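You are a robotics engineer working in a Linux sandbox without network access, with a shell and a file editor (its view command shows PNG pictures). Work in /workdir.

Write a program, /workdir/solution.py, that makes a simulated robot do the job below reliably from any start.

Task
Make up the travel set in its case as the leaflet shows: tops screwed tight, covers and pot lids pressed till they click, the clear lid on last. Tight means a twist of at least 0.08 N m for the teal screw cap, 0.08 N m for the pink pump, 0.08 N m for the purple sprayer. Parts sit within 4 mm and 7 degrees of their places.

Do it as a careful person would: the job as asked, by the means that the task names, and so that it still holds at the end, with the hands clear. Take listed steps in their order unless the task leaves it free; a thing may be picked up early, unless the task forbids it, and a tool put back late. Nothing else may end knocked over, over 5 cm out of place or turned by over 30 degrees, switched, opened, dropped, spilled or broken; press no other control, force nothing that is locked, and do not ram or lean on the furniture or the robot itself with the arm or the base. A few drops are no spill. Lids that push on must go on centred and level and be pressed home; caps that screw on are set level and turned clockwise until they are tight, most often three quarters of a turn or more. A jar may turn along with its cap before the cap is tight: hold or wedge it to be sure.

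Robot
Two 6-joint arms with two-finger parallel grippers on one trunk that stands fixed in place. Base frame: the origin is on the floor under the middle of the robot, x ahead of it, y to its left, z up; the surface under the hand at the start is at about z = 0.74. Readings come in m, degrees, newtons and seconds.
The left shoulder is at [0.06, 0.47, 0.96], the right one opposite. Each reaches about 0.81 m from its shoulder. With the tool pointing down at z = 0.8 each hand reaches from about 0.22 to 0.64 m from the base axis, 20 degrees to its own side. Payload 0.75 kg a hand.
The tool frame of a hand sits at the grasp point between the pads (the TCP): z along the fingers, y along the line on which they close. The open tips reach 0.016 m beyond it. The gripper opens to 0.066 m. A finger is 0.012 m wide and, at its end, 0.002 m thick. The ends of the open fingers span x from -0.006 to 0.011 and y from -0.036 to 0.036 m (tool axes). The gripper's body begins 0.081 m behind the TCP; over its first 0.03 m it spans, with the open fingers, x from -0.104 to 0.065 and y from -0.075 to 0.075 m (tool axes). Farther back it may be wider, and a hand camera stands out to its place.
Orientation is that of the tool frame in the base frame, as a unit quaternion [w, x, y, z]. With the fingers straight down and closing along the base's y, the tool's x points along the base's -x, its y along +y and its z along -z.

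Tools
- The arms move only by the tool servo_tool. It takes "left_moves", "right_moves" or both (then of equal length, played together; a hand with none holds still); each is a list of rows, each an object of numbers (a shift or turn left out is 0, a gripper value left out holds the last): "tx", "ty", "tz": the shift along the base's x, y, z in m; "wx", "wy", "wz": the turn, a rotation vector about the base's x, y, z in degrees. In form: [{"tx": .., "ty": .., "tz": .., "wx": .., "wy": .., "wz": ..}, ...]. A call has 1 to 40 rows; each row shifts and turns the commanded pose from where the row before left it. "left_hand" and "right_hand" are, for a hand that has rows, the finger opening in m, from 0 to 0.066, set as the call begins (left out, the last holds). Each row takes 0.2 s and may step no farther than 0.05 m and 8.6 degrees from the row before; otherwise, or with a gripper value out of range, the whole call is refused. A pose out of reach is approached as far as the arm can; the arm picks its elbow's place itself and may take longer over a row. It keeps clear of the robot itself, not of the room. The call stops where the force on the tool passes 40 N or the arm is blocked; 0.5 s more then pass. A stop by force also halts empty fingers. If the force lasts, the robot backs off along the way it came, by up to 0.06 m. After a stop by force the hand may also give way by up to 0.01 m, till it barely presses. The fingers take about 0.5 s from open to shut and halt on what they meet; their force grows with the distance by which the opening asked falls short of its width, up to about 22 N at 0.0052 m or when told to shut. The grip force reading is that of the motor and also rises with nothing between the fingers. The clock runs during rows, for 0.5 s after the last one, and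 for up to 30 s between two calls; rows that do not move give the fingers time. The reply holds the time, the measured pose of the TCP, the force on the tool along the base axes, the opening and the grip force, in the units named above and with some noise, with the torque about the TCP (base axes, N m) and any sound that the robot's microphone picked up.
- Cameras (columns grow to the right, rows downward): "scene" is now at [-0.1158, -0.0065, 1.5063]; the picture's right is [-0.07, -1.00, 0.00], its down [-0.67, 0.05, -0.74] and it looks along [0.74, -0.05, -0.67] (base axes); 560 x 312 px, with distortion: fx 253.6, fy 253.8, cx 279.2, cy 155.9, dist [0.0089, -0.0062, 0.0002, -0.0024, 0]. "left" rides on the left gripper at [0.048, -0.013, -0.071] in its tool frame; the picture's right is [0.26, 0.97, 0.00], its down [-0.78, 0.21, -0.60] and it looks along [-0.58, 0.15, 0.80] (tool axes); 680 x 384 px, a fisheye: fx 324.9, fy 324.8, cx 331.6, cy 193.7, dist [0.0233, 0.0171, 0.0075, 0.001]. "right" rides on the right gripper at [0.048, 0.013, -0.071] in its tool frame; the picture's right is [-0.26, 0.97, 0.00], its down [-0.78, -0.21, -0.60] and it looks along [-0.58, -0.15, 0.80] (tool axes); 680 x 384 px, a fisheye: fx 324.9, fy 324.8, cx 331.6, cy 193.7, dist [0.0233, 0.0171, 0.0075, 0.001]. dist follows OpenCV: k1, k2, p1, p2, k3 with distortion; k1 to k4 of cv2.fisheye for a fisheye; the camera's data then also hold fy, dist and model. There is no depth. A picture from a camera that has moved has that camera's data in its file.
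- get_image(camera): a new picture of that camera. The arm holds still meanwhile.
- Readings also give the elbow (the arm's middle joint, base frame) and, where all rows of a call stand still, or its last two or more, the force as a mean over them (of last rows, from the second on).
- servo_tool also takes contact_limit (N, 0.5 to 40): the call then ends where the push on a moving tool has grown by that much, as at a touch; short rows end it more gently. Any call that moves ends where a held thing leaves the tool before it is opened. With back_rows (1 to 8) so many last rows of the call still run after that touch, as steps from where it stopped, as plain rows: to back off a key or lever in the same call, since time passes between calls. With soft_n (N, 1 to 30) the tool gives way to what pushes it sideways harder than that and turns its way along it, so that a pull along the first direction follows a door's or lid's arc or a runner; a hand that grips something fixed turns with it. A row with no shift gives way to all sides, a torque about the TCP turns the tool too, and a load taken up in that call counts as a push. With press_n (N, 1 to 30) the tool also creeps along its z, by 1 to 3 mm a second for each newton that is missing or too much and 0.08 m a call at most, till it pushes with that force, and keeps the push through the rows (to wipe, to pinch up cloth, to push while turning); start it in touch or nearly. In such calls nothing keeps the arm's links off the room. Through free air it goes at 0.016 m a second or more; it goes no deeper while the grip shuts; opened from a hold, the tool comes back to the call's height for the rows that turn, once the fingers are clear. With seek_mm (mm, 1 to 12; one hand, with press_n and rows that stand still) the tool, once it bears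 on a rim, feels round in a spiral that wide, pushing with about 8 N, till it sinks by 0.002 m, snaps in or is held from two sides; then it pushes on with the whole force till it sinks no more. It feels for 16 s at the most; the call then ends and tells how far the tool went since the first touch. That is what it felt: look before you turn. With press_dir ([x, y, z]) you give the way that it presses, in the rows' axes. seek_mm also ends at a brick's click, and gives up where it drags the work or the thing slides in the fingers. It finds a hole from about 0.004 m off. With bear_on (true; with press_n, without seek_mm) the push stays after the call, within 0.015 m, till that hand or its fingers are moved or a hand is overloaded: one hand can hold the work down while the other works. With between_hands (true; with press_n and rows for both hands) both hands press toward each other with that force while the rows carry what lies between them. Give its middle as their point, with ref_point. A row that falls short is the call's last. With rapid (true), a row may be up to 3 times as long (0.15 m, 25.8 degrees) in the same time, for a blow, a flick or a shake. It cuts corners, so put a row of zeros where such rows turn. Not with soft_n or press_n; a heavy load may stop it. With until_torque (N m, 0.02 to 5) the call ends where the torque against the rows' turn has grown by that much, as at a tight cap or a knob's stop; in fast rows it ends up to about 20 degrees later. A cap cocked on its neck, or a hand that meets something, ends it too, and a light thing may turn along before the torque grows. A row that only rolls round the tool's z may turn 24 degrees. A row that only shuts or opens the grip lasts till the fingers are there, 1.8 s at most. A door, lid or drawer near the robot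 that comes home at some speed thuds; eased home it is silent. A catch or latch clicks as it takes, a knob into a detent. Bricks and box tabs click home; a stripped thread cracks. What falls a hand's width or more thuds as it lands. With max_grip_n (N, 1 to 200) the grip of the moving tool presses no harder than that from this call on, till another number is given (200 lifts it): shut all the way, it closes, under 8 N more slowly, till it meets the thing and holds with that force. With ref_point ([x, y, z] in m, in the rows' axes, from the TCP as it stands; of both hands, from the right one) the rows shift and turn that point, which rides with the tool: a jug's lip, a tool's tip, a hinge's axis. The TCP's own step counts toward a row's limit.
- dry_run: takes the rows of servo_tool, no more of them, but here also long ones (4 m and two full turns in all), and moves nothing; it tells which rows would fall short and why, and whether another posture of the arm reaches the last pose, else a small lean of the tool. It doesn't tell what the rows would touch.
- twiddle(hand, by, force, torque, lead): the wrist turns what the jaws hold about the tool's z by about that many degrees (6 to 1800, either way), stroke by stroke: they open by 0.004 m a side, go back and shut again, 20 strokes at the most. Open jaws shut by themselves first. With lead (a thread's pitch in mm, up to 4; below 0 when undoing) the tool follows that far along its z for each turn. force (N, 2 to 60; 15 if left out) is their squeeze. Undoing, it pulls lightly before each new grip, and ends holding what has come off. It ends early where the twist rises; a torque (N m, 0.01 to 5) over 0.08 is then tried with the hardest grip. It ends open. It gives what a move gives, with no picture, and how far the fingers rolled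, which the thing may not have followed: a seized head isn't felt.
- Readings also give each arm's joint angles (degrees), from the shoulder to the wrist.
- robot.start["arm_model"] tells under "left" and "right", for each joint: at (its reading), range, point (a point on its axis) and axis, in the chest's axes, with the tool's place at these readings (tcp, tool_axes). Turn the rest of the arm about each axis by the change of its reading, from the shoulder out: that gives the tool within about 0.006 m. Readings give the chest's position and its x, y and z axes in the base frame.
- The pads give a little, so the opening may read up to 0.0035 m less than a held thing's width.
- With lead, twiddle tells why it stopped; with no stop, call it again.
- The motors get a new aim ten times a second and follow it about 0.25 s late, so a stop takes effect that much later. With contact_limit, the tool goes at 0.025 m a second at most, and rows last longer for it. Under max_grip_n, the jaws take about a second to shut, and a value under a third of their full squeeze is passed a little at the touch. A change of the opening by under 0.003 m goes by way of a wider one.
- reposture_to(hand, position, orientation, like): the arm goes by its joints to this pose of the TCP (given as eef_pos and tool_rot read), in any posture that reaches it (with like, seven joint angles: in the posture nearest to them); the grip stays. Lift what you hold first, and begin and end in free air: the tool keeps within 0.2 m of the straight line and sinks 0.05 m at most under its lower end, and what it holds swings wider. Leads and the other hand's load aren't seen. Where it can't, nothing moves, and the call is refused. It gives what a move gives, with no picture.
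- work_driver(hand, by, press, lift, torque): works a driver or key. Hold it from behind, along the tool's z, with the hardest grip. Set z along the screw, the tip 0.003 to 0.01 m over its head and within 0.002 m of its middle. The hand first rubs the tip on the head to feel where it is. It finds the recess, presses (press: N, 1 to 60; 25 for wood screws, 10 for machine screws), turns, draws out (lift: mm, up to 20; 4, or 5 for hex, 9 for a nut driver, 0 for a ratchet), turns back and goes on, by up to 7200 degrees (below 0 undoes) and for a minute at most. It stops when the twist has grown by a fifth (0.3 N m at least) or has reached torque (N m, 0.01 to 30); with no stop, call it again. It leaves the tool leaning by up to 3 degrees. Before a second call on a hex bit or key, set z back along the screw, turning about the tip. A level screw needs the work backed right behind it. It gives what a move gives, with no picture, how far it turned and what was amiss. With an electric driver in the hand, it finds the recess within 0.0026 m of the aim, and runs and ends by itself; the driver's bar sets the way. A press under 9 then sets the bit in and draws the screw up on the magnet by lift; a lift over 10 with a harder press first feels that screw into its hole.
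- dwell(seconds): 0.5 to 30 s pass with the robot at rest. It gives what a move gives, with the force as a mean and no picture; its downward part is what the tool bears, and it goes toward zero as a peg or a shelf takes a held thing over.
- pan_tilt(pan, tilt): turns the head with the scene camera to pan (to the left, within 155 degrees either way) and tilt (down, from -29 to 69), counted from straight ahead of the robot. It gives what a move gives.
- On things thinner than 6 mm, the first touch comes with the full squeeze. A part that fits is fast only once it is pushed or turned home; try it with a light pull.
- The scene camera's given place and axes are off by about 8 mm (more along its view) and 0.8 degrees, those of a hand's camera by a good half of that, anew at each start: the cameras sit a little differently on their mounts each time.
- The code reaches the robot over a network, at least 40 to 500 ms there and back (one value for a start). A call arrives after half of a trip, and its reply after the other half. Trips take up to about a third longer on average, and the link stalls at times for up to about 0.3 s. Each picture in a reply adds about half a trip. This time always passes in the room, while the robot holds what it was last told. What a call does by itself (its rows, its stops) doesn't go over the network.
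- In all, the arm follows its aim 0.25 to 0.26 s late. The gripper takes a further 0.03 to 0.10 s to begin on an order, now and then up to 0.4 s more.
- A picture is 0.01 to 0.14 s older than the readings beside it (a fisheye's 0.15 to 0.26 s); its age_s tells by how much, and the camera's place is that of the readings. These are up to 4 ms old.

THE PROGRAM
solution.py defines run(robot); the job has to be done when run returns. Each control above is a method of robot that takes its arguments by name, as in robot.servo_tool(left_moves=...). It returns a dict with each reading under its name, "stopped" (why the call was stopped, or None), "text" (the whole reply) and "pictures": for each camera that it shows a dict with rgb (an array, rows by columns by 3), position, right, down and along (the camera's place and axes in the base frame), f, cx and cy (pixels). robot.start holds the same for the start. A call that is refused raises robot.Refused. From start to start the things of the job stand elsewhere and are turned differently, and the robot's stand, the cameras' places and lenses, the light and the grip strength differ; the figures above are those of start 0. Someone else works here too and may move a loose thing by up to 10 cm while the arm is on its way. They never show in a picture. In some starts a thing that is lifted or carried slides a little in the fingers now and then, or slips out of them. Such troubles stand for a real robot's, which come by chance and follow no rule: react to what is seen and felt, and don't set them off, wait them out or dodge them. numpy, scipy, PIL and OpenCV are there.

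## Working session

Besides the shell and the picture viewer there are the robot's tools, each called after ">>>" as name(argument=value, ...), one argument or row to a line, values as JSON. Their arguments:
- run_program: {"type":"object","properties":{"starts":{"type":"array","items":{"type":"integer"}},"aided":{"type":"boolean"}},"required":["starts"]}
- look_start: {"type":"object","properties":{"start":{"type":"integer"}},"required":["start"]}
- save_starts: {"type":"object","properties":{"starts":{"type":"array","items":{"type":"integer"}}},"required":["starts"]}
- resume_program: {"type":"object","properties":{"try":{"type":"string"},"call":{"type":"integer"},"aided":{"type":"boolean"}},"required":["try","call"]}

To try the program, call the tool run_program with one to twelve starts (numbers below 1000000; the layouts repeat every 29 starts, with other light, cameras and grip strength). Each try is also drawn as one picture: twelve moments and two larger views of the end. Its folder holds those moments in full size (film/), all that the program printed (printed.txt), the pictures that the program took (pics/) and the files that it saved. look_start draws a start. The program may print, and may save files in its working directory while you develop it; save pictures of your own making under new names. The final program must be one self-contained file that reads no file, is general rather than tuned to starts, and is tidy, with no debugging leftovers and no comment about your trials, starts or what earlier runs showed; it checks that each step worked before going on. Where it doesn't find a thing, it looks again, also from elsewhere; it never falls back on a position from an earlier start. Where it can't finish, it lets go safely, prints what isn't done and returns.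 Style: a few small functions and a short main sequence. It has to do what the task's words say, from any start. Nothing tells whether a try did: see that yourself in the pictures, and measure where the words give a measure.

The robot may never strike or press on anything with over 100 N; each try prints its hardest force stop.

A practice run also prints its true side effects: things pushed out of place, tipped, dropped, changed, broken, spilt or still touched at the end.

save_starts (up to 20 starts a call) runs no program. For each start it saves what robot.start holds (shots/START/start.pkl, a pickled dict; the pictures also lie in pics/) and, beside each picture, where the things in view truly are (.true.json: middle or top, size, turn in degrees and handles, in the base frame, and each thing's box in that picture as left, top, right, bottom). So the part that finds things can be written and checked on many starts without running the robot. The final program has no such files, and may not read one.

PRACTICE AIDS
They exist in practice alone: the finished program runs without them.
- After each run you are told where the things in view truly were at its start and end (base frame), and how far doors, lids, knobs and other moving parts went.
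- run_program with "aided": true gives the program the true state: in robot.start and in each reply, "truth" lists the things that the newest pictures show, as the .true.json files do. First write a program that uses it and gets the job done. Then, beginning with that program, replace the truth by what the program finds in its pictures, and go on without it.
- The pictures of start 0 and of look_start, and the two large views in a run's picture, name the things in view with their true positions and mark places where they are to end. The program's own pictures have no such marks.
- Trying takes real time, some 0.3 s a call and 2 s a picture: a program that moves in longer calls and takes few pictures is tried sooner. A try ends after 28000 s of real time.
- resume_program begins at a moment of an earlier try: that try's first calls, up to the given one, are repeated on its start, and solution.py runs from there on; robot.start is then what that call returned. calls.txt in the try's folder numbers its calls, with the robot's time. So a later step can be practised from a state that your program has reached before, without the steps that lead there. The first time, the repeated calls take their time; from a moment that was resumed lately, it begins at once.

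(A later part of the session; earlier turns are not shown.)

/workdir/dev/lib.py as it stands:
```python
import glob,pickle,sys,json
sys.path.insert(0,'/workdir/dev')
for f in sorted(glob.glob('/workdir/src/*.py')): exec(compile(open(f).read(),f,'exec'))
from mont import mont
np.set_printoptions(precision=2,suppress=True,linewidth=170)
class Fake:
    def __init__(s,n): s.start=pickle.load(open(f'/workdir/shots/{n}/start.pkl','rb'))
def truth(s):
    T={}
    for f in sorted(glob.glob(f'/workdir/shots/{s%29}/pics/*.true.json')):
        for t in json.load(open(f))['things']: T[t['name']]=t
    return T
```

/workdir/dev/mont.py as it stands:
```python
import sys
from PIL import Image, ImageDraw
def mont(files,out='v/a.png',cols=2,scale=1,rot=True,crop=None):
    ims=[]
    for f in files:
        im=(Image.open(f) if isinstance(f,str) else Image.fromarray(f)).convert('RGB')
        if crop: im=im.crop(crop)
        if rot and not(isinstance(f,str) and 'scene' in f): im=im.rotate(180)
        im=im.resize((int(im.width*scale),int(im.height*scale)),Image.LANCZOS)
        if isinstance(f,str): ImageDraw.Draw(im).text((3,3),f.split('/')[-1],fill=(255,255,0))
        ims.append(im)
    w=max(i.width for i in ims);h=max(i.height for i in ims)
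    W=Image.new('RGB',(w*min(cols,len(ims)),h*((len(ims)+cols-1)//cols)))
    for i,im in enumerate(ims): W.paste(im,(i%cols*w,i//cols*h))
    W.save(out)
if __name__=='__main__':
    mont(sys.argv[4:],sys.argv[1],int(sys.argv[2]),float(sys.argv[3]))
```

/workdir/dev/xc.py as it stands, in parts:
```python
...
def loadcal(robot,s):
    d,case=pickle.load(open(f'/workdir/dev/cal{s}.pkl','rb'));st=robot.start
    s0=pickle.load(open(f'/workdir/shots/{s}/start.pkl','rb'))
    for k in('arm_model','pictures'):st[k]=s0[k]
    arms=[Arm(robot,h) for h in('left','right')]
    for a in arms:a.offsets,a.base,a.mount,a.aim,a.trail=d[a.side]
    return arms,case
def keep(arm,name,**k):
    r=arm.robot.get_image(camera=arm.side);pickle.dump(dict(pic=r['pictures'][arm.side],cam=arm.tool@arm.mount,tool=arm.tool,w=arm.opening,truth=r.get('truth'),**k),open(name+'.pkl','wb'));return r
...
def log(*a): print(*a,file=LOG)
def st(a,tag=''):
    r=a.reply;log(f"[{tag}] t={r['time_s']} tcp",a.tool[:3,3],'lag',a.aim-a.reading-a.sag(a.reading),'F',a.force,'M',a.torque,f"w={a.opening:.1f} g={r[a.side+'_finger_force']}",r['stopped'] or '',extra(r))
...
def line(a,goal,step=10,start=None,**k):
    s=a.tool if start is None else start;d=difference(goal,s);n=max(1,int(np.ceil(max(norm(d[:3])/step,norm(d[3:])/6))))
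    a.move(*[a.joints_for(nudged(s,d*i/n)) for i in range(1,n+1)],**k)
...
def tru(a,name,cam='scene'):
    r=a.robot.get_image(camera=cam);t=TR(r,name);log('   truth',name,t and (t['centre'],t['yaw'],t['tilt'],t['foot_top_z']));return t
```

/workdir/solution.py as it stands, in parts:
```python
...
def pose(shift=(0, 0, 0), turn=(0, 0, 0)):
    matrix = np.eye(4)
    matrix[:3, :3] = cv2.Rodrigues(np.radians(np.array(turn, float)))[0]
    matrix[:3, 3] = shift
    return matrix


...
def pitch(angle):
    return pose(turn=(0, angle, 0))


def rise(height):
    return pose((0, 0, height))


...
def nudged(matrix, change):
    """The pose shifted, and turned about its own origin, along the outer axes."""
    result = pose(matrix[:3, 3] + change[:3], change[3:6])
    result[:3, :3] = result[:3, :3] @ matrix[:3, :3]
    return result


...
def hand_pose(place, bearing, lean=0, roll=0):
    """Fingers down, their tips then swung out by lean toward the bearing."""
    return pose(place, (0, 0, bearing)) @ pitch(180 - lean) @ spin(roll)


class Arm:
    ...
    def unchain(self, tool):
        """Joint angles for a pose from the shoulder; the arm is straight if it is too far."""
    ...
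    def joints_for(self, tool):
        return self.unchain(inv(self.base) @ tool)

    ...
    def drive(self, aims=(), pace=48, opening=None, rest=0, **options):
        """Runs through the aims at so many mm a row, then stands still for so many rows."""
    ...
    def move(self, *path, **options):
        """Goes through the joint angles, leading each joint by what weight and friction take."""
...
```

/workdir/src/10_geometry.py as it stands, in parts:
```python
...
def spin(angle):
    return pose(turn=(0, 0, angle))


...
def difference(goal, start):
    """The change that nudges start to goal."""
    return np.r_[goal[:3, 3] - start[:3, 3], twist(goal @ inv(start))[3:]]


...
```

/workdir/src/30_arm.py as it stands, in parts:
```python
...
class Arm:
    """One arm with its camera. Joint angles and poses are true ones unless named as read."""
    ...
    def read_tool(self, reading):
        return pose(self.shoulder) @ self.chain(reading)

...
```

View /workdir/v/a.png

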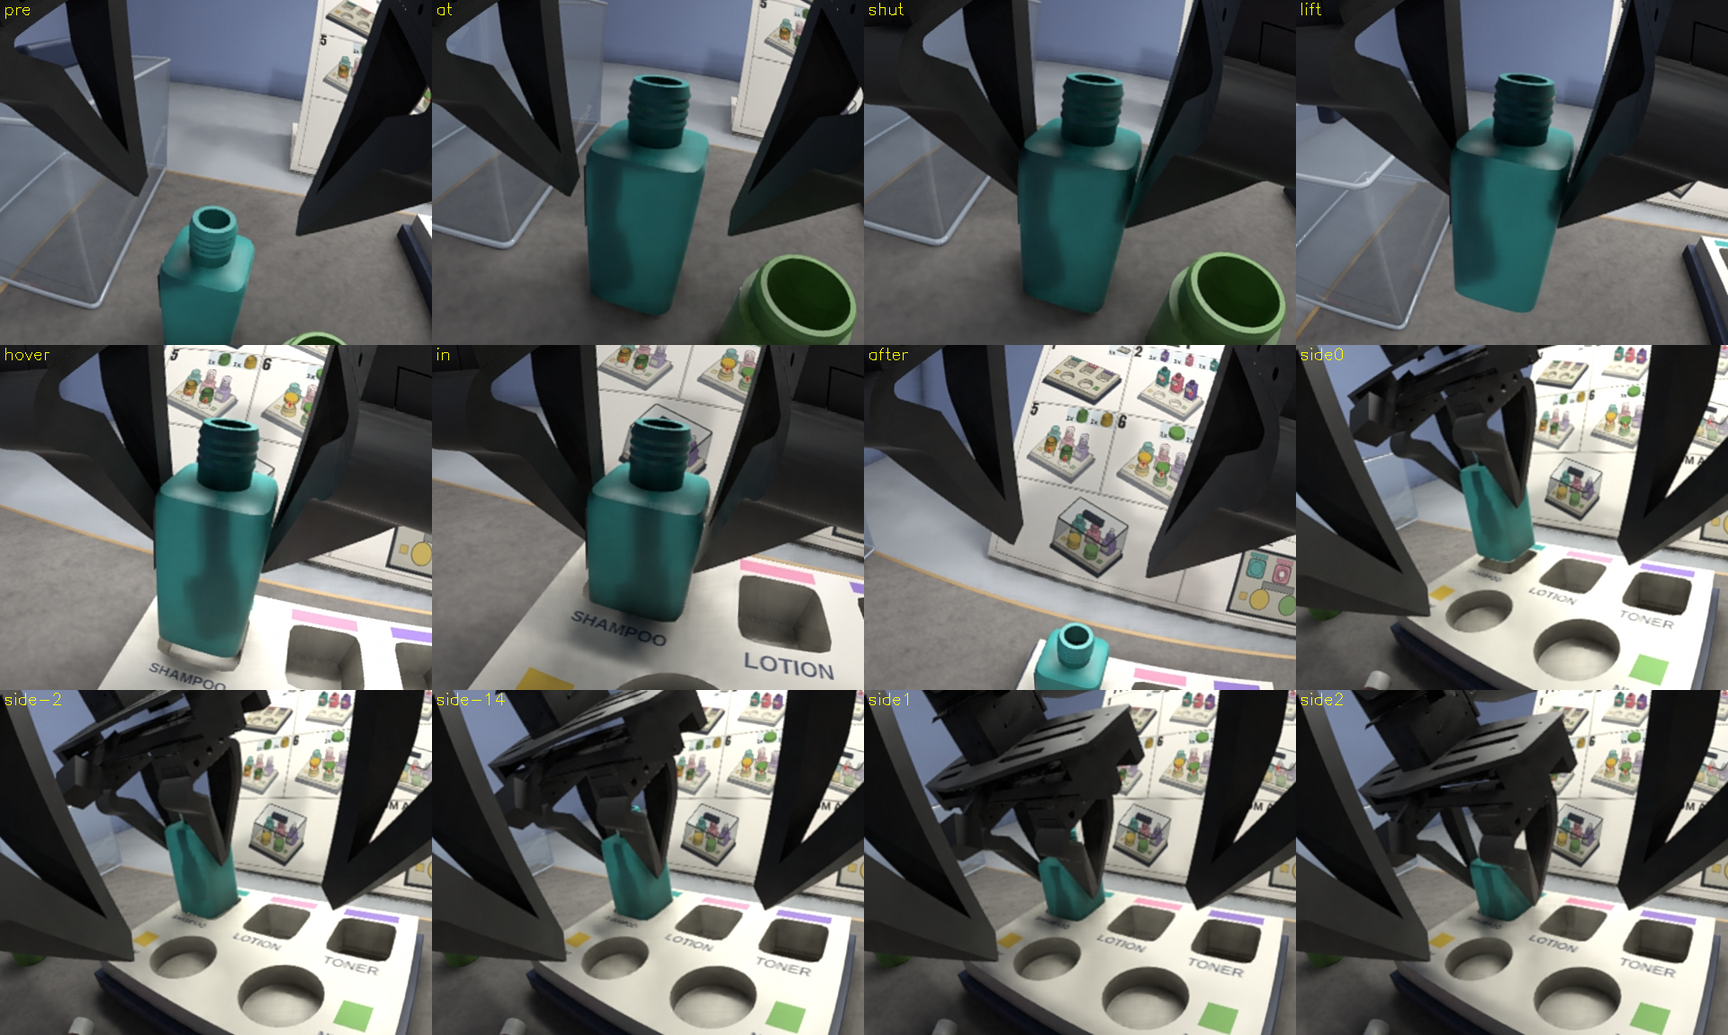

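```bash
cd /workdir && grep -v '^$' runs/007_start13/printed.txt | tail -34
```

```text
cal done 77.4
0 [ 0.09 -0.73 -1.06  0.3   0.36  0.14] [46.18 48.39 52.17 -3.02 60.45 -1.37]
1 [ 0.15 -0.71 -1.03  0.17  0.1   0.27] [46.19 48.44 52.21 -2.82 60.77 -1.44]
2 [ 0.21 -0.71 -1.18  0.23  0.34  0.17] [46.21 48.51 52.43 -2.81 60.61 -1.26]
3 [ 0.31 -0.77 -0.85  0.13 -0.03  0.34] [46.18 48.64 52.17 -2.65 61.05 -1.36]
4 [ 0.35 -0.71 -0.97  0.19  0.12  0.23] [46.2  48.64 52.36 -2.64 60.96 -1.18]
5 [ 0.34 -0.68 -0.82  0.12  0.09  0.26] [46.29 48.69 52.28 -2.5  61.07 -1.15]
6 [ 0.38 -0.83 -0.58  0.13 -0.02  0.18] [46.32 48.91 52.11 -2.43 61.24 -0.99]
7 [ 0.34 -0.61 -1.13  0.18  0.67  0.12] [46.43 48.76 52.73 -2.41 60.62 -0.87]
8 [ 0.25 -0.67 -1.01  0.48  0.24 -0.19] [46.59 48.88 52.67 -2.65 61.12 -0.49]
9 [ 0.27 -0.71 -0.82  0.23  0.19 -0.06] [46.64 49.   52.56 -2.32 61.24 -0.55]
10 [ 0.29 -0.89 -0.65  0.33  0.16 -0.05] [46.68 49.25 52.46 -2.36 61.34 -0.49]
11 [ 0.34 -0.79 -0.74  0.37  0.23 -0.04] [46.71 49.21 52.62 -2.32 61.34 -0.43]
12 [ 0.36 -0.75 -0.58  0.19  0.23 -0.04] [46.76 49.25 52.53 -2.07 61.41 -0.36]
13 [ 0.33 -0.62 -0.85  0.29  0.32  0.02] [46.86 49.19 52.87 -2.1  61.4  -0.35]
14 [ 0.22 -0.98 -0.82  0.23 -0.17 -0.14] [46.87 49.45 52.73 -2.14 61.79 -0.28]
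15 [ 0.17 -1.06 -0.91 -0.06  0.26  0.02] [46.82 49.42 52.73 -1.96 61.25 -0.54]
16 [ 0.03 -1.3  -0.74  0.42 -0.19 -0.16] [46.86 49.57 52.45 -2.53 61.61 -0.47]
17 [-0.08 -1.28 -1.04  0.41 -0.01 -0.2 ] [46.87 49.44 52.65 -2.62 61.33 -0.52]
18 [-0.16 -1.45 -0.92 -0.04 -0.12 -0.27] [46.85 49.52 52.43 -2.28 61.33 -0.56]
19 [-0.22 -1.51 -1.08  0.17 -0.07 -0.29] [46.81 49.47 52.49 -2.58 61.19 -0.64]
20 [-0.34 -1.62 -1.12  0.11  0.14 -0.43] [46.83 49.49 52.44 -2.62 60.87 -0.6 ]
21 [-0.45 -1.77 -0.71  0.08 -0.2  -0.39] [46.84 49.53 51.93 -2.69 61.11 -0.73]
22 [-0.44 -1.87 -0.82  0.26 -0.15 -0.33] [46.73 49.53 51.94 -2.97 60.96 -0.9 ]
23 [-0.47 -1.84 -0.99  0.21 -0.08 -0.22] [46.65 49.41 52.01 -3.02 60.79 -1.1 ]
24 [-0.42 -1.9  -0.85  0.03 -0.2  -0.14] [46.51 49.37 51.77 -2.95 60.81 -1.29]
25 [-0.43 -2.1  -0.67  0.09 -0.04 -0.17] [46.42 49.47 51.49 -3.11 60.56 -1.36]
26 [-0.45 -2.19 -0.72  0.15 -0.4  -0.23] [46.34 49.45 51.44 -3.26 60.81 -1.4 ]
27 [-0.52 -2.2  -0.66  0.4  -0.52 -0.31] [46.31 49.37 51.28 -3.62 60.84 -1.41]
28 [-0.43 -2.26 -0.77  0.36 -0.06 -0.21] [46.12 49.33 51.29 -3.67 60.27 -1.62]
29 [-0.38 -2.47 -0.4   0.07 -0.47 -0.07] [45.97 49.43 50.82 -3.48 60.58 -1.85]
0 [-0.35 -2.45 -0.36 -0.01 -0.37 -0.02] [45.94 49.42 50.78 -3.4  60.48 -1.91]
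1 [-0.34 -2.46 -0.31 -0.02 -0.42 -0.  ] [45.93 49.43 50.72 -3.4  60.53 -1.92]
2 [-0.32 -2.33 -0.53 -0.07 -0.17 -0.08] [45.91 49.3  50.95 -3.34 60.28 -1.85]
```

```bash
cd /workdir && cat > dev/e5.py <<'E'
def run(robot):
    (L,R),case=loadcal(robot,13);a=L;D=[]
    def rec(tag): D.append((tag,a.reply['time_s'],a.aim.copy(),a.reading.copy(),a.force,a.torque))
    W=case@pose((27,56,0));G=rise(54)@pitch(180-25)
    a.move(a.joints_for(hand_pose((400,250,960),0,25)),a.joints_for(rise(120)@W@G));line(a,rise(60)@W@G);rec('arr')
    for k in range(5): a.drive(rest=1);rec('rest')
    for j in range(6):
        for d in [1]*8+[-1]*16+[1]*12+[-1]*4:
            a.drive([a.aim+d*np.eye(6)[j]*(.3 if j==1 else .2)]);rec(j)
    base=a.aim.copy();rng=np.random.default_rng(0)
    for amp in(1.0,1.6):
      for k in range(8):
        a.drive([base+rng.normal(0,1.5,6)]);a.drive([base]);rec('plain')
        A=np.array([.5,1.2,.6,.4,.5,.6])*amp
        a.drive([base+A*s*(1-i/8) for i in range(8) for s in(1,1,-1,-1)]+[base]);rec('dither%.1f'%amp)
    pickle.dump(D,open('D.pkl','wb'))
E
cat src/*.py dev/xc.py dev/e5.py > solution.py
```

```text
(no output)
```

>>> resume_program(
  try="runs/007_start13",
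  call=42,
)

```text
start 13: the program ran to its end; ended at 437 s after 295 calls; force stops 0; side effects: none; picture: runs/009_start13/film.png
truly, at the start (base frame, m): teal travel bottle middle [0.438, 0.265, 0.79], turned 176.0 degrees; pink travel bottle middle [0.318, 0.446, 0.757], turned -11.0 degrees; purple travel bottle middle [0.321, 0.153, 0.79], turned -61.0 degrees; yellow travel pot middle [0.29, 0.278, 0.766], turned -70.0 degrees; green travel pot middle [0.41, 0.211, 0.768], turned 93.0 degrees; clear case lid middle [0.517, 0.396, 0.816], turned 5.0 degrees; teal screw cap middle [0.315, -0.05, 0.757], turned -60.0 degrees; pink pump middle [0.367, 0.048, 0.76], turned 127.0 degrees; purple sprayer middle [0.519, -0.312, 0.76], turned 149.0 degrees; pink pump cover middle [0.314, -0.31, 0.762], turned -133.0 degrees; purple sprayer cover middle [0.488, -0.388, 0.753], turned -171.0 degrees; yellow pot lid middle [0.441, -0.375, 0.753], turned 105.0 degrees; green pot lid middle [0.358, -0.12, 0.756], turned 54.0 degrees; brown felt board middle [0.455, 0.018, 0.771], turned -90.0 degrees; travel case middle [0.495, 0.018, 0.764], turned -90.0 degrees
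truly, at the end (base frame, m): teal travel bottle middle [0.438, 0.265, 0.79], turned 176.0 degrees; pink travel bottle middle [0.318, 0.446, 0.757], turned -11.0 degrees; purple travel bottle middle [0.321, 0.153, 0.79], turned -61.0 degrees; yellow travel pot middle [0.29, 0.278, 0.766], turned -70.0 degrees; green travel pot middle [0.41, 0.211, 0.768], turned 93.0 degrees; clear case lid middle [0.517, 0.396, 0.816], turned 5.0 degrees; teal screw cap middle [0.315, -0.05, 0.757], turned -60.0 degrees; pink pump middle [0.367, 0.048, 0.76], turned 127.0 degrees; purple sprayer middle [0.519, -0.312, 0.76], turned 149.0 degrees; pink pump cover middle [0.314, -0.31, 0.762], turned -133.0 degrees; purple sprayer cover middle [0.488, -0.388, 0.753], turned -171.0 degrees; yellow pot lid middle [0.441, -0.375, 0.753], turned 105.0 degrees; green pot lid middle [0.358, -0.12, 0.756], turned 54.0 degrees; travel case middle [0.495, 0.018, 0.764], turned -90.0 degrees; brown felt board middle [0.455, 0.018, 0.771], turned -90.0 degrees; travel set leaflet middle [0.743, -0.006, 0.873], turned -94.0 degrees
```

```bash
cd /workdir && python -c "import matplotlib; print(matplotlib.__version__)"; cat > dev/a22.py <<'E'
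exec(open('/workdir/dev/lib.py').read())
D=pickle.load(open('/workdir/runs/009_start13/D.pkl','rb'));a=Arm(Fake(13),'left')
for d in D:
    if isinstance(d[0],str): print(d[0],d[1],d[2]-d[3],(a.read_tool(d[3])-a.read_tool(d[2]))[:3,3])
im=np.full((900,1500,3),255,np.uint8);col=[(255,0,0),(0,160,0),(0,0,255),(200,0,200),(0,180,180),(200,150,0)]
for j in range(6):
    S=[d for d in D if d[0]==j];A=np.array([d[2] for d in S]);Q=np.array([d[3] for d in S]);A-=A[-1];Q-=Q[0]
    o=np.array([j%3*500+10,j//3*450+225])
    P=lambda y:np.round(np.c_[np.arange(len(y))*12,-y*(80 if j==1 else 120)]+o).astype(np.int32)
    for g in np.arange(-1.5,1.6,.5):cv2.polylines(im,[P(np.full(40,g))],0,(220,220,220),1)
    cv2.polylines(im,[P(A[:,j])],0,(0,0,0),1)
    for k in range(6):cv2.polylines(im,[P(Q[:,k])],0,col[k],2 if k==j else 1,cv2.LINE_AA)
cv2.imwrite('/workdir/v/a.png',im[...,::-1])
E
python dev/a22.py
```

```text
arr 82.9 [ 0.37 -1.21  0.95 -0.44 -1.05  0.52] [ 1.52  3.25 -8.4 ]
rest 83.7 [ 0.37 -1.21  0.74 -0.41 -0.87  0.52] [ 1.36  3.45 -9.59]
rest 84.5 [ 0.37 -1.23  0.72 -0.41 -0.87  0.42] [ 1.27  3.46 -9.87]
rest 85.4 [ 0.36 -1.22  0.66 -0.41 -0.84  0.42] [  1.11   3.52 -10.08]
rest 86.2 [ 0.35 -1.24  0.64 -0.42 -0.85  0.42] [  0.93   3.51 -10.46]
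rest 87.0 [ 0.34 -1.25  0.63 -0.42 -0.85  0.42] [  0.84   3.51 -10.65]
plain 289.3 [ 0.08 -1.62 -0.39 -0.44 -0.48 -0.18] [ -3.52   3.77 -20.49]
dither1.0 296.5 [ 0.18 -1.82  0.44 -0.23 -0.75  0.22] [ -0.69   3.25 -17.48]
plain 298.2 [-0.16 -2.43 -0.09 -0.12 -0.28  0.12] [ -4.06   1.64 -26.69]
dither1.0 305.4 [ 0.11 -1.74 -0.32 -0.23 -0.2   0.22] [ -2.29   3.42 -20.88]
plain 307.0 [-0.05 -1.72  0.2  -0.12 -0.09  0.22] [ -1.45   0.41 -17.29]
dither1.0 314.5 [ 0.11 -1.71 -0.27 -0.13 -0.27  0.32] [ -1.97   3.67 -20.2 ]
plain 316.1 [-0.3  -2.44 -0.21 -0.54  0.01 -0.08] [ -5.81  -0.65 -27.77]
dither1.0 323.4 [ 0.04 -1.81 -0.49 -0.22 -0.29  0.32] [ -3.45   3.72 -22.7 ]
plain 325.0 [-0.34 -1.76  0.18 -0.02 -0.2   0.02] [ -3.56  -1.3  -17.85]
dither1.0 332.4 [ 0.02 -1.62 -0.51 -0.23 -0.3   0.32] [ -3.5   3.5 -20.8]
plain 334.0 [ 0.35 -1.61 -0.46 -0.51 -0.46  0.22] [ -2.02   5.97 -20.99]
dither1.0 341.2 [ 0.1  -1.47 -0.53 -0.34 -0.6   0.32] [ -3.7    4.73 -19.84]
plain 342.9 [ 0.4  -1.44 -0.99 -0.23 -0.17 -0.28] [ -1.86   7.49 -21.77]
dither1.0 350.1 [ 0.11 -1.64 -0.48 -0.23 -0.46  0.22] [ -3.09   4.6  -20.97]
plain 351.8 [-0.19 -1.83 -0.79 -0.23 -0.38 -0.18] [ -6.14   3.16 -24.88]
dither1.0 359.0 [ 0.02 -1.61 -0.46 -0.32 -0.26  0.42] [ -3.51   3.01 -20.49]
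plain 360.7 [ 0.03 -2.32 -0.88 -0.22 -0.28  0.32] [ -5.08   5.45 -30.49]
dither1.6 368.7 [ 0.03 -1.11 -1.09 -0.22  0.22  0.22] [ -3.75   3.43 -18.6 ]
plain 370.4 [ 0.23 -1.14 -1.19 -0.32  0.32  0.32] [ -2.68   4.95 -19.57]
dither1.6 378.4 [ 0.01 -1.15 -0.88 -0.23  0.04  0.22] [ -3.6    3.2  -17.85]
plain 380.0 [ 0.43 -0.31 -1.67 -0.32 -0.07  0.22] [ -2.7    8.38 -14.09]
dither1.6 388.1 [ 0.21 -1.14 -1.11 -0.23  0.11  0.42] [ -2.82   5.24 -19.17]
plain 389.8 [-0.1  -2.16 -1.33 -0.04  0.    0.12] [ -6.29   5.13 -31.06]
dither1.6 397.9 [ 0.17 -1.09 -0.96 -0.21 -0.17  0.42] [ -3.01   5.33 -17.92]
plain 399.8 [-0.15 -1.01 -1.07 -0.42 -0.17  0.12] [ -6.     2.65 -18.  ]
dither1.6 407.9 [ 0.22 -1.11 -1.2  -0.33 -0.2   0.32] [ -3.71   6.31 -19.71]
plain 409.6 [ 0.21 -1.9  -1.44 -0.42  0.25  0.72] [ -4.62   6.32 -29.2 ]
dither1.6 417.6 [ 0.24 -1.14 -1.18 -0.22  0.23  0.32] [ -2.51   5.37 -19.37]
plain 419.3 [ 0.4  -1.24 -1.66 -0.63  0.35  0.02] [ -3.62   7.24 -23.85]
dither1.6 427.4 [ 0.22 -1.04 -1.06 -0.52  0.05  0.42] [ -3.25   4.74 -18.15]
plain 429.1 [ 0.24 -1.95 -1.29 -0.12  0.33 -0.08] [ -3.19   6.46 -28.46]
dither1.6 437.1 [ 0.26 -1.09 -1.27 -0.51  0.42  0.52] [ -2.97   4.72 -19.63]Traceback (most recent call last):
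  File "<string>", line 1, in <module>
    import matplotlib; print(matplotlib.__version__)
    ^^^^^^^^^^^^^^^^^
ModuleNotFoundError: No module named 'matplotlib'
```

View /workdir/v/a.png

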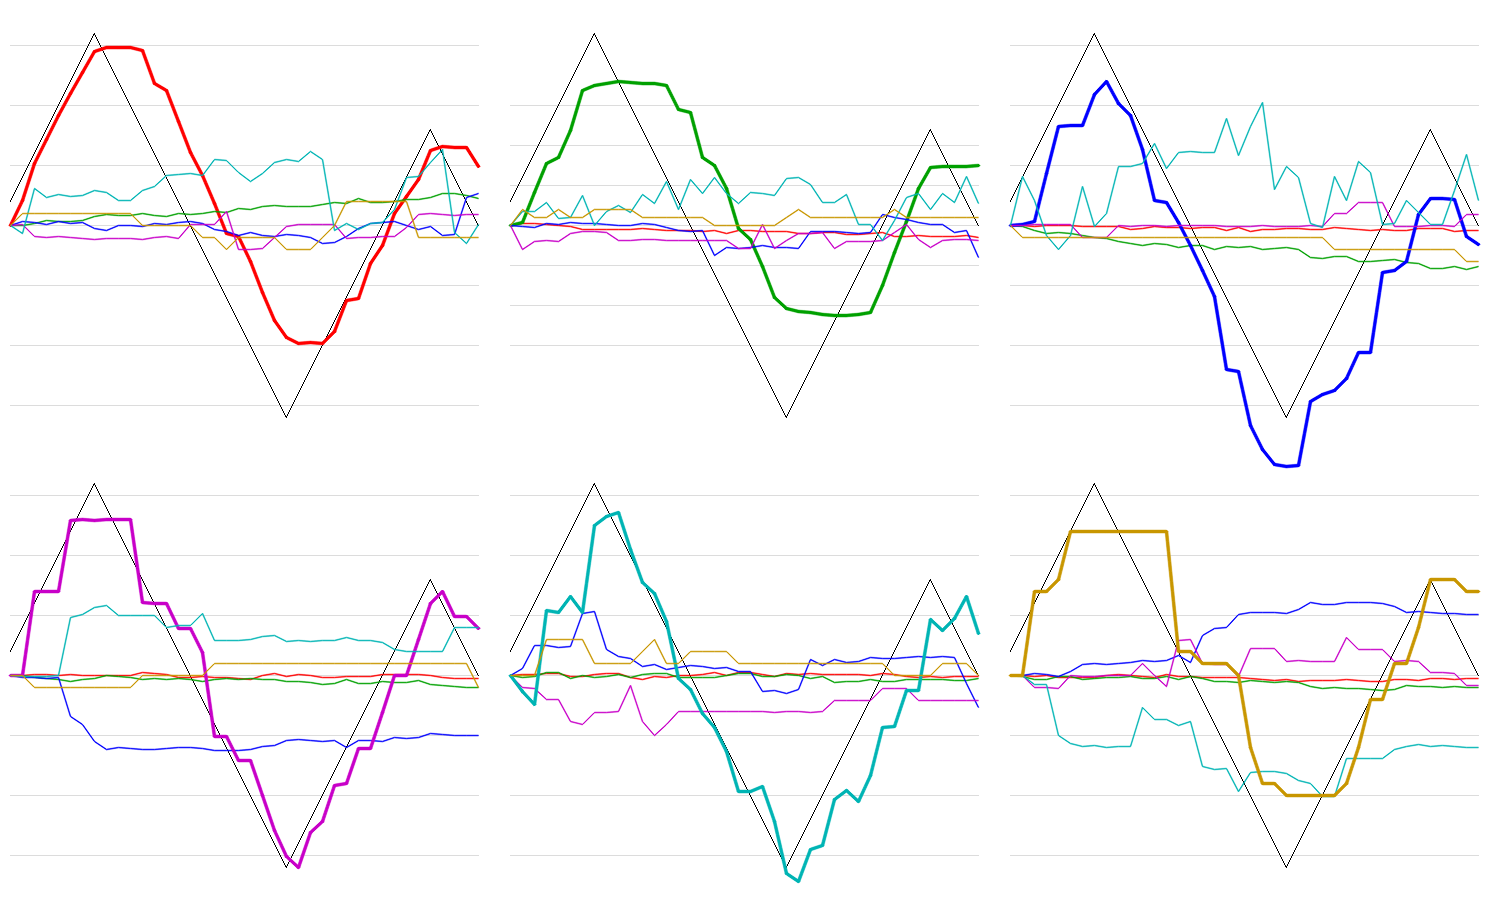

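```bash
cd /workdir && cat > dev/a22.py <<'E'
exec(open('/workdir/dev/lib.py').read())
D=pickle.load(open('/workdir/runs/009_start13/D.pkl','rb'));a=Arm(Fake(13),'left')
E=np.array([difference(a.read_tool(d[3]),a.read_tool(d[2])) for d in D]);R=spin(-47)[:3,:3];E=np.c_[E[:,:3]@R,E[:,3:]@R]
im=np.full((1000,1560,3),255,np.uint8);col=[(255,0,0),(0,160,0),(0,0,255),(200,0,200),(0,180,180),(200,150,0)]
def plot(Y,y0,sc,grid):
    P=lambda y:np.round(np.c_[np.arange(len(y))*6+10,-y*sc+y0]).astype(np.int32)
    for g in grid:cv2.polylines(im,[P(np.full(len(Y),g))],0,(220,220,220),1)
    for k in range(Y.shape[1]):cv2.polylines(im,[P(Y[:,k])],0,col[k],1,cv2.LINE_AA)
plot(E[:,:3]-[-3,1,-15],170,14,range(-10,11,2));plot(E[:,3:]-E[:,3:].mean(0),480,120,np.arange(-1,1.1,.5))
J=lambda q:np.array([difference(a.read_tool(q+.01*e),a.read_tool(q))/.01 for e in np.eye(6)])*([.0573]*3+[1]*3)
tau=np.array([J(d[3])@np.r_[d[4],d[5]] for d in D]);lag=np.array([d[2]-d[3] for d in D])
K=np.radians([43,265,227,78,37,10.4]);plot(lag+tau/K-(lag+tau/K)[:6].mean(0),820,100,np.arange(-1.5,1.6,.5))
for x in range(7):cv2.line(im,(46+240*x,0),(46+240*x,1000),(0,0,0))
cv2.imwrite('/workdir/v/a.png',im[...,::-1])
for j in range(6):
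    m=[d[0]==j for d in D];print(j,np.polyfit(np.radians(lag[m,j]),tau[m,j],1),tau[m,j].round(1))
E
python dev/a22.py
```

```text
0 [-15.49  -0.04] [ 0.3  0.6 -0.3 -0.7 -0.3 -0.6 -0.8 -0.4  0.2 -0.4 -0.4  0.3 -0.  -0.  -0.1  0.3 -0.3 -0.1  0.1  0.1  0.4 -0.3  0.1  0.3  0.   0.2 -0.1 -0.1  0.4  0.3 -0.1 -0.3 -0.4
  0.1 -0.6 -0.3 -0.1  0.3  0.3 -0.1]
1 [-13.16  -0.19] [-0.4 -0.2  0.1  0.4 -0.5 -0.2  0.6 -0.6  0.  -0.1 -0.3  0.8  0.3  0.9  0.8  0.5 -0.1  0.1  0.3  0.3  0.5  0.5 -0.1  0.2  0.2  0.9  0.6  0.5  0.6 -0.8 -0.1  0.1  0.1
  0.2 -0.   0.3  0.9 -0.2  0.9  0.1]
2 [-95.9   -0.17] [ 0.   0.8 -1.  -1.3 -1.  -0.6  0.1 -1.   0.5  1.   0.6  0.4  1.1 -0.   1.1  0.7  0.8  1.3  0.8  0.4  1.2  1.2 -0.8  0.2 -0.9 -0.9 -1.1 -1.1 -1.  -0.  -1.  -1.  -0.8
 -0.3 -0.8 -1.3 -1.   0.7  1.2  0.3]
3 [-5.24 -0.  ] [-0.1 -0.  -0.   0.2  0.  -0.   0.2 -0.1  0.   0.1  0.  -0.1 -0.1  0.1  0.   0.1  0.2  0.1 -0.1  0.2  0.  -0.  -0.  -0.   0.1  0.1  0.1  0.   0.1 -0.   0.1  0.1  0.1
 -0.1 -0.2 -0.2 -0.   0.1  0.1  0. ]
4 [-55.73  -0.57] [-0.2 -0.6 -0.8  0.5 -0.1 -0.2 -0.7  0.5  0.7  0.4  0.1 -0.2  0.   0.5 -0.1  0.1  0.1  0.1  0.  -0.2  0.2  0.8 -0.  -0.6 -0.6  0.2 -0.1 -0.  -0.2 -0.6 -0.5 -0.1 -0.4
 -0.3 -0.2  0.2  0.1  0.8  0.8  0.5]
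5 [-4.19  0.03] [-0.  -0.  -0.  -0.  -0.  -0.   0.  -0.  -0.   0.   0.   0.   0.   0.   0.   0.   0.1  0.   0.   0.   0.   0.   0.  -0.   0.1  0.   0.  -0.  -0.  -0.  -0.  -0.  -0.1
 -0.  -0.  -0.   0.  -0.   0.1  0. ]
```

View /workdir/v/a.png

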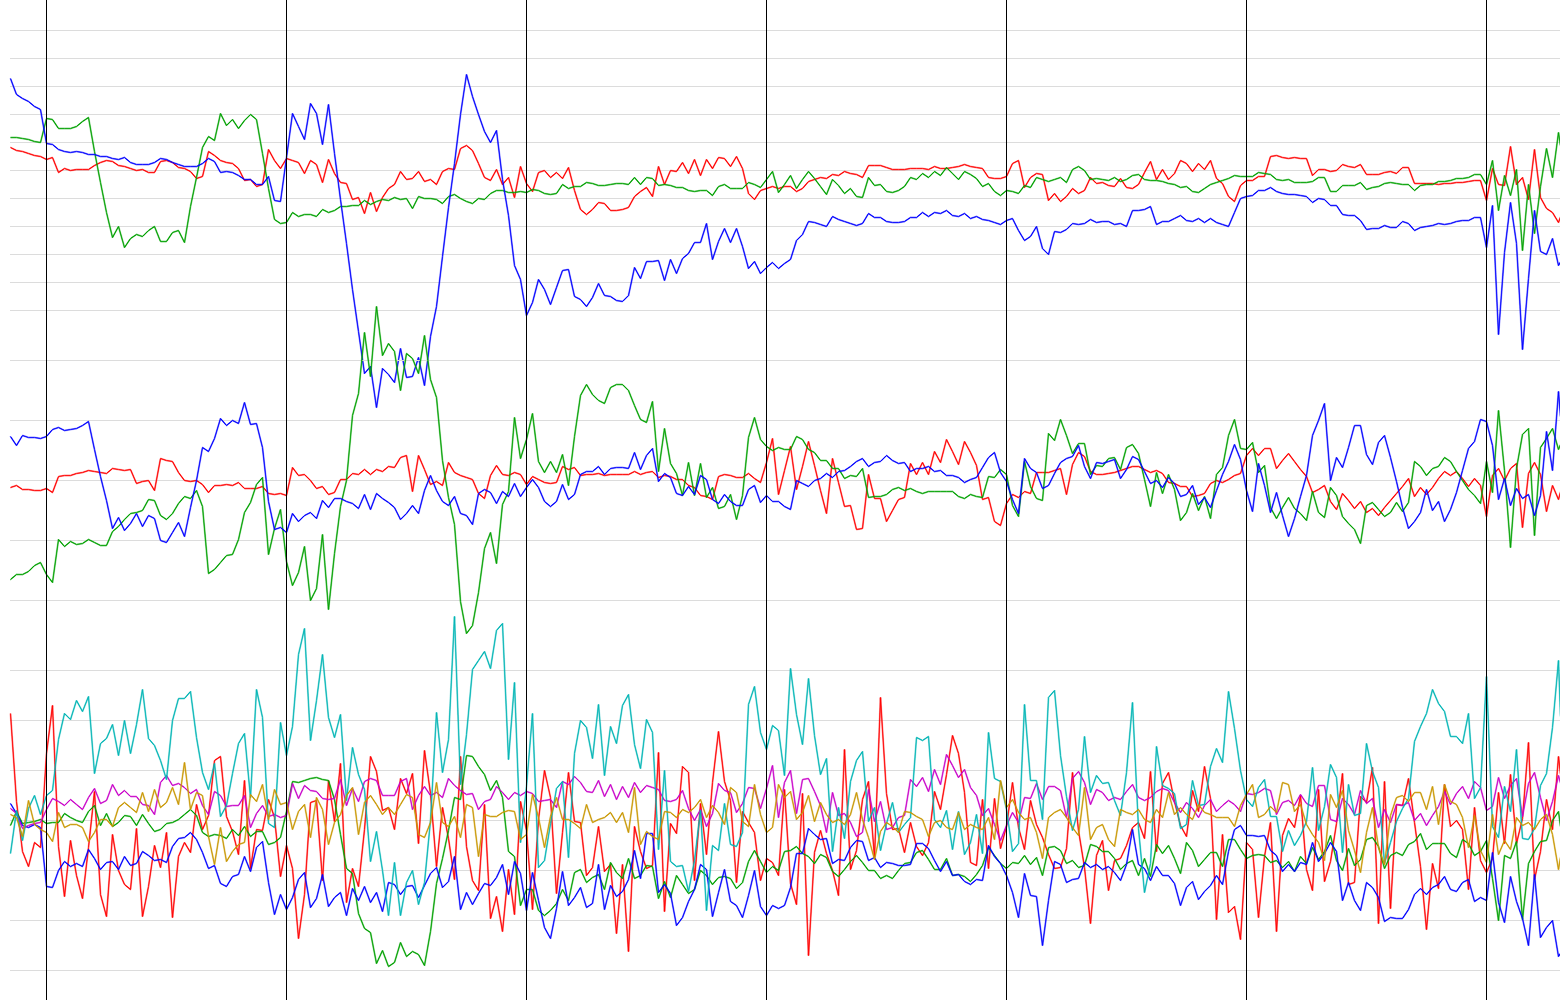

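```bash
cd /workdir && cat >> dev/xc.py <<'E'

ARMS=[];STATES={}
_drive=Arm.drive
def _d(self,*a,**k):
    _drive(self,*a,**k)
    STATES[self.reply['time_s']]={x.side:(x.aim.copy(),x.trail.copy()) for x in ARMS};pickle.dump(STATES,open('states.pkl','wb'))
Arm.drive=_d
def resume(robot,s,parent=None):
    arms,case=loadcal(robot,s);ARMS[:]=arms
    if parent:
        S=pickle.load(open(f'/workdir/runs/{parent}/states.pkl','rb'));t=max(k for k in S if k<=robot.start['time_s']+.05)
        for a in arms:a.aim,a.trail=S[t][a.side]
    return arms,case
def shift(a,d,**k):
    a.drive([a.unchain(inv(pose(a.shoulder))@nudged(a.read_tool(a.aim),np.r_[d,0,0,0][:6]))],**k)
def settle(a,goal,n=6,tol=.4):
    E=[]
    for i in range(n+1):
        d=difference(goal,a.tool);E.append(d[:3].round(1))
        if norm(d[:2])<tol and abs(d[2])<1.5 or i==n: break
        shift(a,d[:3]*.9)
    log('  settle',*E,d[3:])
def extra(r):
    return ' | '.join(l for l in r['text'].split('\n') if l and not l.startswith(('time_s','left_','right_','chest','head','truth')) and 'allow a turn' not in l)
E
cat > dev/e6.py <<'E'
def run(robot):
    (L,R),case=resume(robot,13);a=L;N='teal travel bottle'
    obj=pose((438,265,748),(0,0,176+180));G=rise(54)@pitch(180-25)
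    a.move(a.joints_for(rise(130)@obj@G),opening=60)
    line(a,obj@G);settle(a,obj@G)
    a.drive(rest=1,opening=0);st(a,'shut')
    line(a,rise(80)@obj@G);keep(a,'lift')
    W=case@pose((27,56,0))
    a.move(a.joints_for(rise(50)@W@G))
    for off in((1.5,0),(2.5,0),(0,1.5),(0,-2.5),(-2,0),(-1.5,1.5),(3,2)):
        P=pose((*off,0))@W@G;log('OFF',off)
        line(a,rise(20)@P);line(a,rise(3)@P);settle(a,rise(3)@P);st(a,'hover')
        for z in(-4,-4,-4): shift(a,(0,0,z));st(a,z)
        tru(a,N,'left')
    keep(a,'rim')
    a.drive(rest=3,press_n=5,seek_mm=6,press_dir=[0,0,-1]);st(a,'seek');tru(a,N,'left');tru(a,'travel case','left')
    a.drive(rest=3);st(a,'rest')
    line(a,rise(30)@W@G);st(a,'up want 864');line(a,rise(15)@W@G);st(a,'want 849')
    line(a,pose((-8,0,10))@W@G);st(a,'want 844');shift(a,(0,0,-25),pace=5,contact_limit=3);st(a,'contact');a.drive(rest=3);st(a,'rest')
    line(a,rise(30)@W@G);st(a,'up want 864');line(a,rise(15)@W@G);st(a,'want 849')
    line(a,rise(3)@W@G);settle(a,rise(3)@W@G);shift(a,(0,0,-33),pace=5);st(a,'in');tru(a,N,'left')
    a.drive(rest=1,opening=50);line(a,rise(80)@W@G);tru(a,N);tru(a,'travel case')
E
cat src/*.py dev/xc.py dev/e6.py > solution.py
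```

```text
(no output)
```

>>> resume_program(
  try="runs/007_start13",
  call=42,
  aided=true,
)

```text
start 13: the program ran to its end; ended at 193 s after 107 calls; force stops 0; side effects: none; picture: runs/010_start13/film.png
truly, at the start (base frame, m): teal travel bottle middle [0.438, 0.265, 0.79], turned 176.0 degrees; pink travel bottle middle [0.318, 0.446, 0.757], turned -11.0 degrees; purple travel bottle middle [0.321, 0.153, 0.79], turned -61.0 degrees; yellow travel pot middle [0.29, 0.278, 0.766], turned -70.0 degrees; green travel pot middle [0.41, 0.211, 0.768], turned 93.0 degrees; clear case lid middle [0.517, 0.396, 0.816], turned 5.0 degrees; teal screw cap middle [0.315, -0.05, 0.757], turned -60.0 degrees; pink pump middle [0.367, 0.048, 0.76], turned 127.0 degrees; purple sprayer middle [0.519, -0.312, 0.76], turned 149.0 degrees; pink pump cover middle [0.314, -0.31, 0.762], turned -133.0 degrees; purple sprayer cover middle [0.488, -0.388, 0.753], turned -171.0 degrees; yellow pot lid middle [0.441, -0.375, 0.753], turned 105.0 degrees; green pot lid middle [0.358, -0.12, 0.756], turned 54.0 degrees; brown felt board middle [0.455, 0.018, 0.771], turned -90.0 degrees; travel case middle [0.495, 0.018, 0.764], turned -90.0 degrees
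truly, at the end (base frame, m): teal travel bottle middle [0.532, 0.066, 0.822], turned 179.0 degrees; pink travel bottle middle [0.318, 0.446, 0.757], turned -11.0 degrees; purple travel bottle middle [0.321, 0.153, 0.79], turned -61.0 degrees; yellow travel pot middle [0.29, 0.278, 0.765], turned -70.0 degrees; green travel pot middle [0.41, 0.211, 0.768], turned 93.0 degrees; clear case lid middle [0.517, 0.396, 0.816], turned 5.0 degrees; teal screw cap middle [0.315, -0.05, 0.757], turned -60.0 degrees; pink pump middle [0.367, 0.048, 0.76], turned 127.0 degrees; purple sprayer middle [0.519, -0.312, 0.76], turned 149.0 degrees; pink pump cover middle [0.314, -0.31, 0.762], turned -133.0 degrees; purple sprayer cover middle [0.488, -0.388, 0.753], turned -171.0 degrees; yellow pot lid middle [0.441, -0.375, 0.753], turned 104.0 degrees; green pot lid middle [0.358, -0.12, 0.756], turned 54.0 degrees; travel case middle [0.49, 0.015, 0.764], turned -88.0 degrees; brown felt board middle [0.455, 0.018, 0.771], turned -90.0 degrees; travel set leaflet middle [0.743, -0.006, 0.873], turned -94.0 degrees
```

```bash
cd /workdir && cut -c1-420 runs/010_start13/log.txt | sed -E 's/ +/ /g; s/ M \[[^]]*\]//; s/ g=[0-9.]+//'
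```

```text
 settle [-0.4 -1. 2.3] [ 0.1 -1. 2.9] [ 2.3 -0.6 3.6] [ 4.7 -2. 4.5] [1.4 1.1 0.8] [1.3 1.3 0.7] [0.8 2.3 0. ] [-1. -1.84 0.32]
[shut] t=89.4 tcp [437.92 262.59 802.64] lag [-0.41 -0.76 0.06 -0.26 -0.43 -0.01] F [0.6 0. 0. ] w=34.2 
OFF (1.5, 0)
 settle [ 0. 1.4 -1.9] [-0.1 0.8 -0. ] [ 0.8 -0.6 2.6] [ 0.3 -1.4 2.9] [ 1.2 -2.7 2.3] [-0.3 -1.3 -1.7] [-0.8 -0.9 -0.7] [-0.53 -0.73 -0.68]
[hover] t=101.3 tcp [524.3 74.9 837.69] lag [-0.02 0.56 0.16 -0.23 -0.76 0.1 ] F [-2.5 4. 0.7] w=34.2 
[-4] t=102.1 tcp [524.8 74.15 834.77] lag [-0.01 0.47 0.56 -0.38 -0.97 0.36] F [-2.8 1.9 1.2] w=34.2 
[-4] t=102.9 tcp [525.37 73.83 833.41] lag [-0. 0.61 0.78 -0.43 -1.16 0.53] F [-2.9 3.3 2.1] w=34.2 
[-4] t=103.8 tcp [526.65 72.95 833.28] lag [ 0. 0.82 1.07 -0.38 -1.24 0.49] F [-3. 2.5 5.1] w=34.2 
 truth teal travel bottle ([0.528, 0.073, 0.822], 180.0, 2, [0.779, 0.864])
OFF (2.5, 0)
 settle [-0.2 0.3 -0.8] [-0.15 -0.39 -0.09]
[hover] t=106.2 tcp [524.72 73.73 837.82] lag [-0.03 0.37 1.19 -0.51 -0.91 0.78] F [ 0.4 -0.7 0.5] w=34.2 
[-4] t=107.0 tcp [524.89 73.82 834.85] lag [-0.03 0.65 0.78 -0.37 -0.49 0.25] F [ 0.8 -1.2 1.9] w=34.2 
[-4] t=107.9 tcp [525.5 73.32 833.21] lag [-0.04 0.8 0.92 -0.32 -0.54 0.32] F [-0.9 0.1 3.5] w=34.2 
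[-4] t=108.7 tcp [526.14 73.14 833.22] lag [-0.04 1.09 1.09 -0.29 -0.8 0.49] F [-3.1 1.5 6.4] w=34.2 
 truth teal travel bottle ([0.528, 0.073, 0.821], 180.0, 2, [0.779, 0.864])
OFF (0, 1.5)
 settle [-0.9 -0.3 -0.8] [-0.6 -0.6 0.3] [ 0.2 -0.9 1.5] [ 1.3 -0.6 1.5] [ 1. -0.4 1.3] [ 0.7 -0.1 0.5] [0.4 0.5 0.1] [-0.36 -0.54 -0.63]
[hover] t=116.2 tcp [521.62 75.02 836.9 ] lag [ 0.23 0.48 0.06 -0.07 -0.43 -0.28] F [-2.4 3.6 0.1] w=34.2 
[-4] t=117.0 tcp [521.95 74.49 834.7 ] lag [ 0.22 0.49 0.4 -0.19 -0.71 -0.01] F [-2. 2.1 1.2] w=34.2 
[-4] t=117.8 tcp [521.53 73.47 832.42] lag [ 0.15 0.57 0.61 -0.37 -0.91 0.26] F [-4.2 2.1 1.9] w=34.2 
[-4] t=118.7 tcp [521.54 72.53 832.25] lag [ 0.06 0.84 0.8 -0.33 -1.17 0.42] F [-3. 2.3 5.7] w=33.7 
 truth teal travel bottle ([0.523, 0.073, 0.82], 180.0, 2, [0.778, 0.863])
OFF (0, -2.5)
 settle [ 0.2 0.2 -1.4] [-0.25 -0.45 -0.15]
[hover] t=121.1 tcp [521.8 71.35 838.41] lag [ 0.25 0.41 1.25 -0.5 -1.15 0.76] F [ 0.4 -0.6 -0.3] w=33.7 
[-4] t=122.0 tcp [522.31 70.95 834.49] lag [ 0.24 0.31 1.43 -0.46 -1.15 0.73] F [-0.1 -0.1 1.5] w=33.7 
[-4] t=122.8 tcp [522.87 71.35 833.31] lag [ 0.26 0.61 1.35 -0.32 -1.2 0.8 ] F [-0.1 0.6 3.2] w=33.7 
[-4] t=123.6 tcp [524.08 71.53 833.12] lag [ 0.32 0.9 1.5 -0.27 -1.37 1.07] F [-1.4 3.4 6.2] w=33.7 
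 truth teal travel bottle ([0.525, 0.072, 0.821], 179.0, 2, [0.779, 0.864])
OFF (-2, 0)
 settle [-0.3 0.8 -1.2] [0.4 0.3 1. ] [0.5 0.1 1.3] [0.6 0.1 1.5] [ 1. -0.5 1.7] [ 1.5 -1.4 1.8] [ 0.1 0.1 -1.7] [-0.45 -0.69 0. ]
[hover] t=131.1 tcp [519.95 73.85 838.73] lag [ 0.08 0.47 0.22 -0.32 -0.56 0.38] F [-3.8 3.3 -0.4] w=33.7 
[-4] t=131.9 tcp [520.09 73.62 836.5 ] lag [ 0.09 0.53 0.46 -0.47 -0.82 0.65] F [-2.1 2.6 0.2] w=33.7 
[-4] t=132.7 tcp [520.75 72.85 832.75] lag [ 0.09 0.42 0.7 -0.53 -0.76 0.82] F [-1.2 1.5 0.6] w=33.7 
[-4] t=133.5 tcp [520.93 72.37 831.47] lag [ 0.06 0.56 0.96 -0.6 -1.08 0.89] F [-3.6 3.4 3.7] w=33.7 
 truth teal travel bottle ([0.522, 0.073, 0.82], 179.0, 2, [0.777, 0.862])
OFF (-1.5, 1.5)
 settle [ 1.3 1.6 -1.4] [-1.1 -0.5 -0.1] [-1.1 -1.5 1.6] [-1.1 -1.7 1.8] [-0.8 -2.6 2. ] [ 0.3 -2.5 1.8] [ 0.2 -0.3 -0.8] [-0.53 -0.6 -0.77]
[hover] t=140.9 tcp [520.33 75.76 837.83] lag [ 0.39 0.49 0.03 -0.16 -0.39 0.23] F [-3.7 3. 1. ] w=33.7 
[-4] t=141.8 tcp [520.6 75.49 834.99] lag [ 0.41 0.46 0.35 -0.31 -0.67 0.5 ] F [-2.1 2.8 1.3] w=33.7 
[-4] t=142.6 tcp [520.98 74.36 832.29] lag [ 0.37 0.47 0.56 -0.37 -0.64 0.57] F [-1.4 1.7 0.7] w=33.7 
[-4] t=143.4 tcp [520.75 73.08 829.13] lag [ 0.28 0.43 0.78 -0.43 -0.71 0.64] F [-0.3 2.7 -0.3] w=33.7 
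 truth teal travel bottle ([0.522, 0.073, 0.817], -180.0, 2, [0.775, 0.86])
OFF (3, 2)
 settle [ 0.6 0.9 -1.1] [0.6 0.7 0.4] [ 0.5 -0. 1.9] [ 0.3 -0.8 2.1] [ 0.7 -1.3 1.6] [ 0.7 -1.5 0.9] [-0.8 -0.4 -1. ] [-0.4 -0.77 -0.19]
[hover] t=150.8 tcp [525.81 76.39 837.98] lag [-0.17 0.51 0.03 -0.37 -0.42 0.38] F [-4.4 4. 0.6] w=33.7 
[-4] t=151.6 tcp [525.84 76.03 834.57] lag [-0.17 0.35 0.51 -0.62 -0.87 0.64] F [-3.3 3. 0.4] w=33.7 
[-4] t=152.5 tcp [526.84 75.03 833.51] lag [-0.16 0.49 0.77 -0.68 -0.88 0.91] F [-2.9 4.2 2. ] w=33.7 
[-4] t=153.3 tcp [528.33 73.78 833.46] lag [-0.15 0.72 0.99 -0.63 -0.75 0.97] F [-2.3 1. 4. ] w=33.7 
 truth teal travel bottle ([0.53, 0.074, 0.822], 179.0, 2, [0.779, 0.864])
[seek] t=170.5 tcp [521.16 72.19 833.11] lag [-1.27 1.32 -0.53 1.47 -0.66 -2.83] F [3.1 0.1 5.3] w=33.7 the left tool went since the first touch: [-0.0074, -0.0014, -0.0005]
 truth teal travel bottle ([0.522, 0.073, 0.821], -179.0, 3, [0.778, 0.864])
 truth travel case ([0.495, 0.018, 0.764], -90.0, 0, [0.748, 0.78])
[rest] t=172.1 tcp [520.86 72.09 833.1 ] lag [-1.3 1.35 -0.59 1.49 -0.65 -2.93] F [3.4 0.1 5.7] w=33.7 
[up want 864] t=173.8 tcp [498.91 58.98 861.45] lag [-3.14 -0.29 -1.49 0.98 -0.88 -3.42] F [ 1.9 -3.2 -0.4] w=33.7 
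[want 849] t=175.2 tcp [500.91 55.57 854.98] lag [-3.16 1.41 -0.73 0.8 -1.14 -3.65] F [ 0.1 -1.1 0.9] w=33.7 
[want 844] t=176.4 tcp [489.04 57.68 838.21] lag [-3.35 0.01 -0.41 0.78 -1.2 -3.38] F [ 1.9 -2.2 -0.6] w=33.7 
[contact] t=178.2 tcp [490.63 57.6 834.38] lag [ 0. -0. 0. 0. 0. 0.] F [-2.1 1. 0.3] w=33.7 stopped in row 6 (left hand): the force on the tool changed by as much as was asked; the commanded pose now lies on the row's line, as far along as the tool got stopped in row 6 (left hand): the force on the tool changed by as much as was asked; the commanded pose now lies on the row's lin
[rest] t=179.4 tcp [490.5 57.73 834.48] lag [-0.01 0.01 0.02 0. -0.09 0. ] F [-1.2 1.5 0.3] w=33.7 
[up want 864] t=181.0 tcp [520.61 75.21 858.49] lag [-0.1 -0.62 -0.88 -0.41 0.42 0.28] F [-0.3 -0.2 -1.8] w=33.7 
[want 849] t=182.0 tcp [522.51 75.64 847.39] lag [0.15 0.66 0.02 0.03 0.2 0.05] F [-1. 1. 0.9] w=33.7 
 settle [ 0.3 -1.5 2.1] [ 0.7 -1.9 2.6] [ 0.3 -0.8 1.5] [ 0.2 -0.6 1. ] [-0.1 0.2 -0.1] [-0.49 -0.74 -0.36]
[in] t=188.4 tcp [529.35 67.08 833.23] lag [ 0.32 2.31 1.28 0.22 -0.69 1.06] F [-4.7 3.7 16.8] w=33.7 
 truth teal travel bottle ([0.531, 0.067, 0.822], 179.0, 1, [0.779, 0.865])
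 truth teal travel bottle ([0.532, 0.066, 0.822], 179.0, 0, [0.78, 0.864])
 truth travel case ([0.49, 0.015, 0.764], -88.0, 0, [0.748, 0.78])
```

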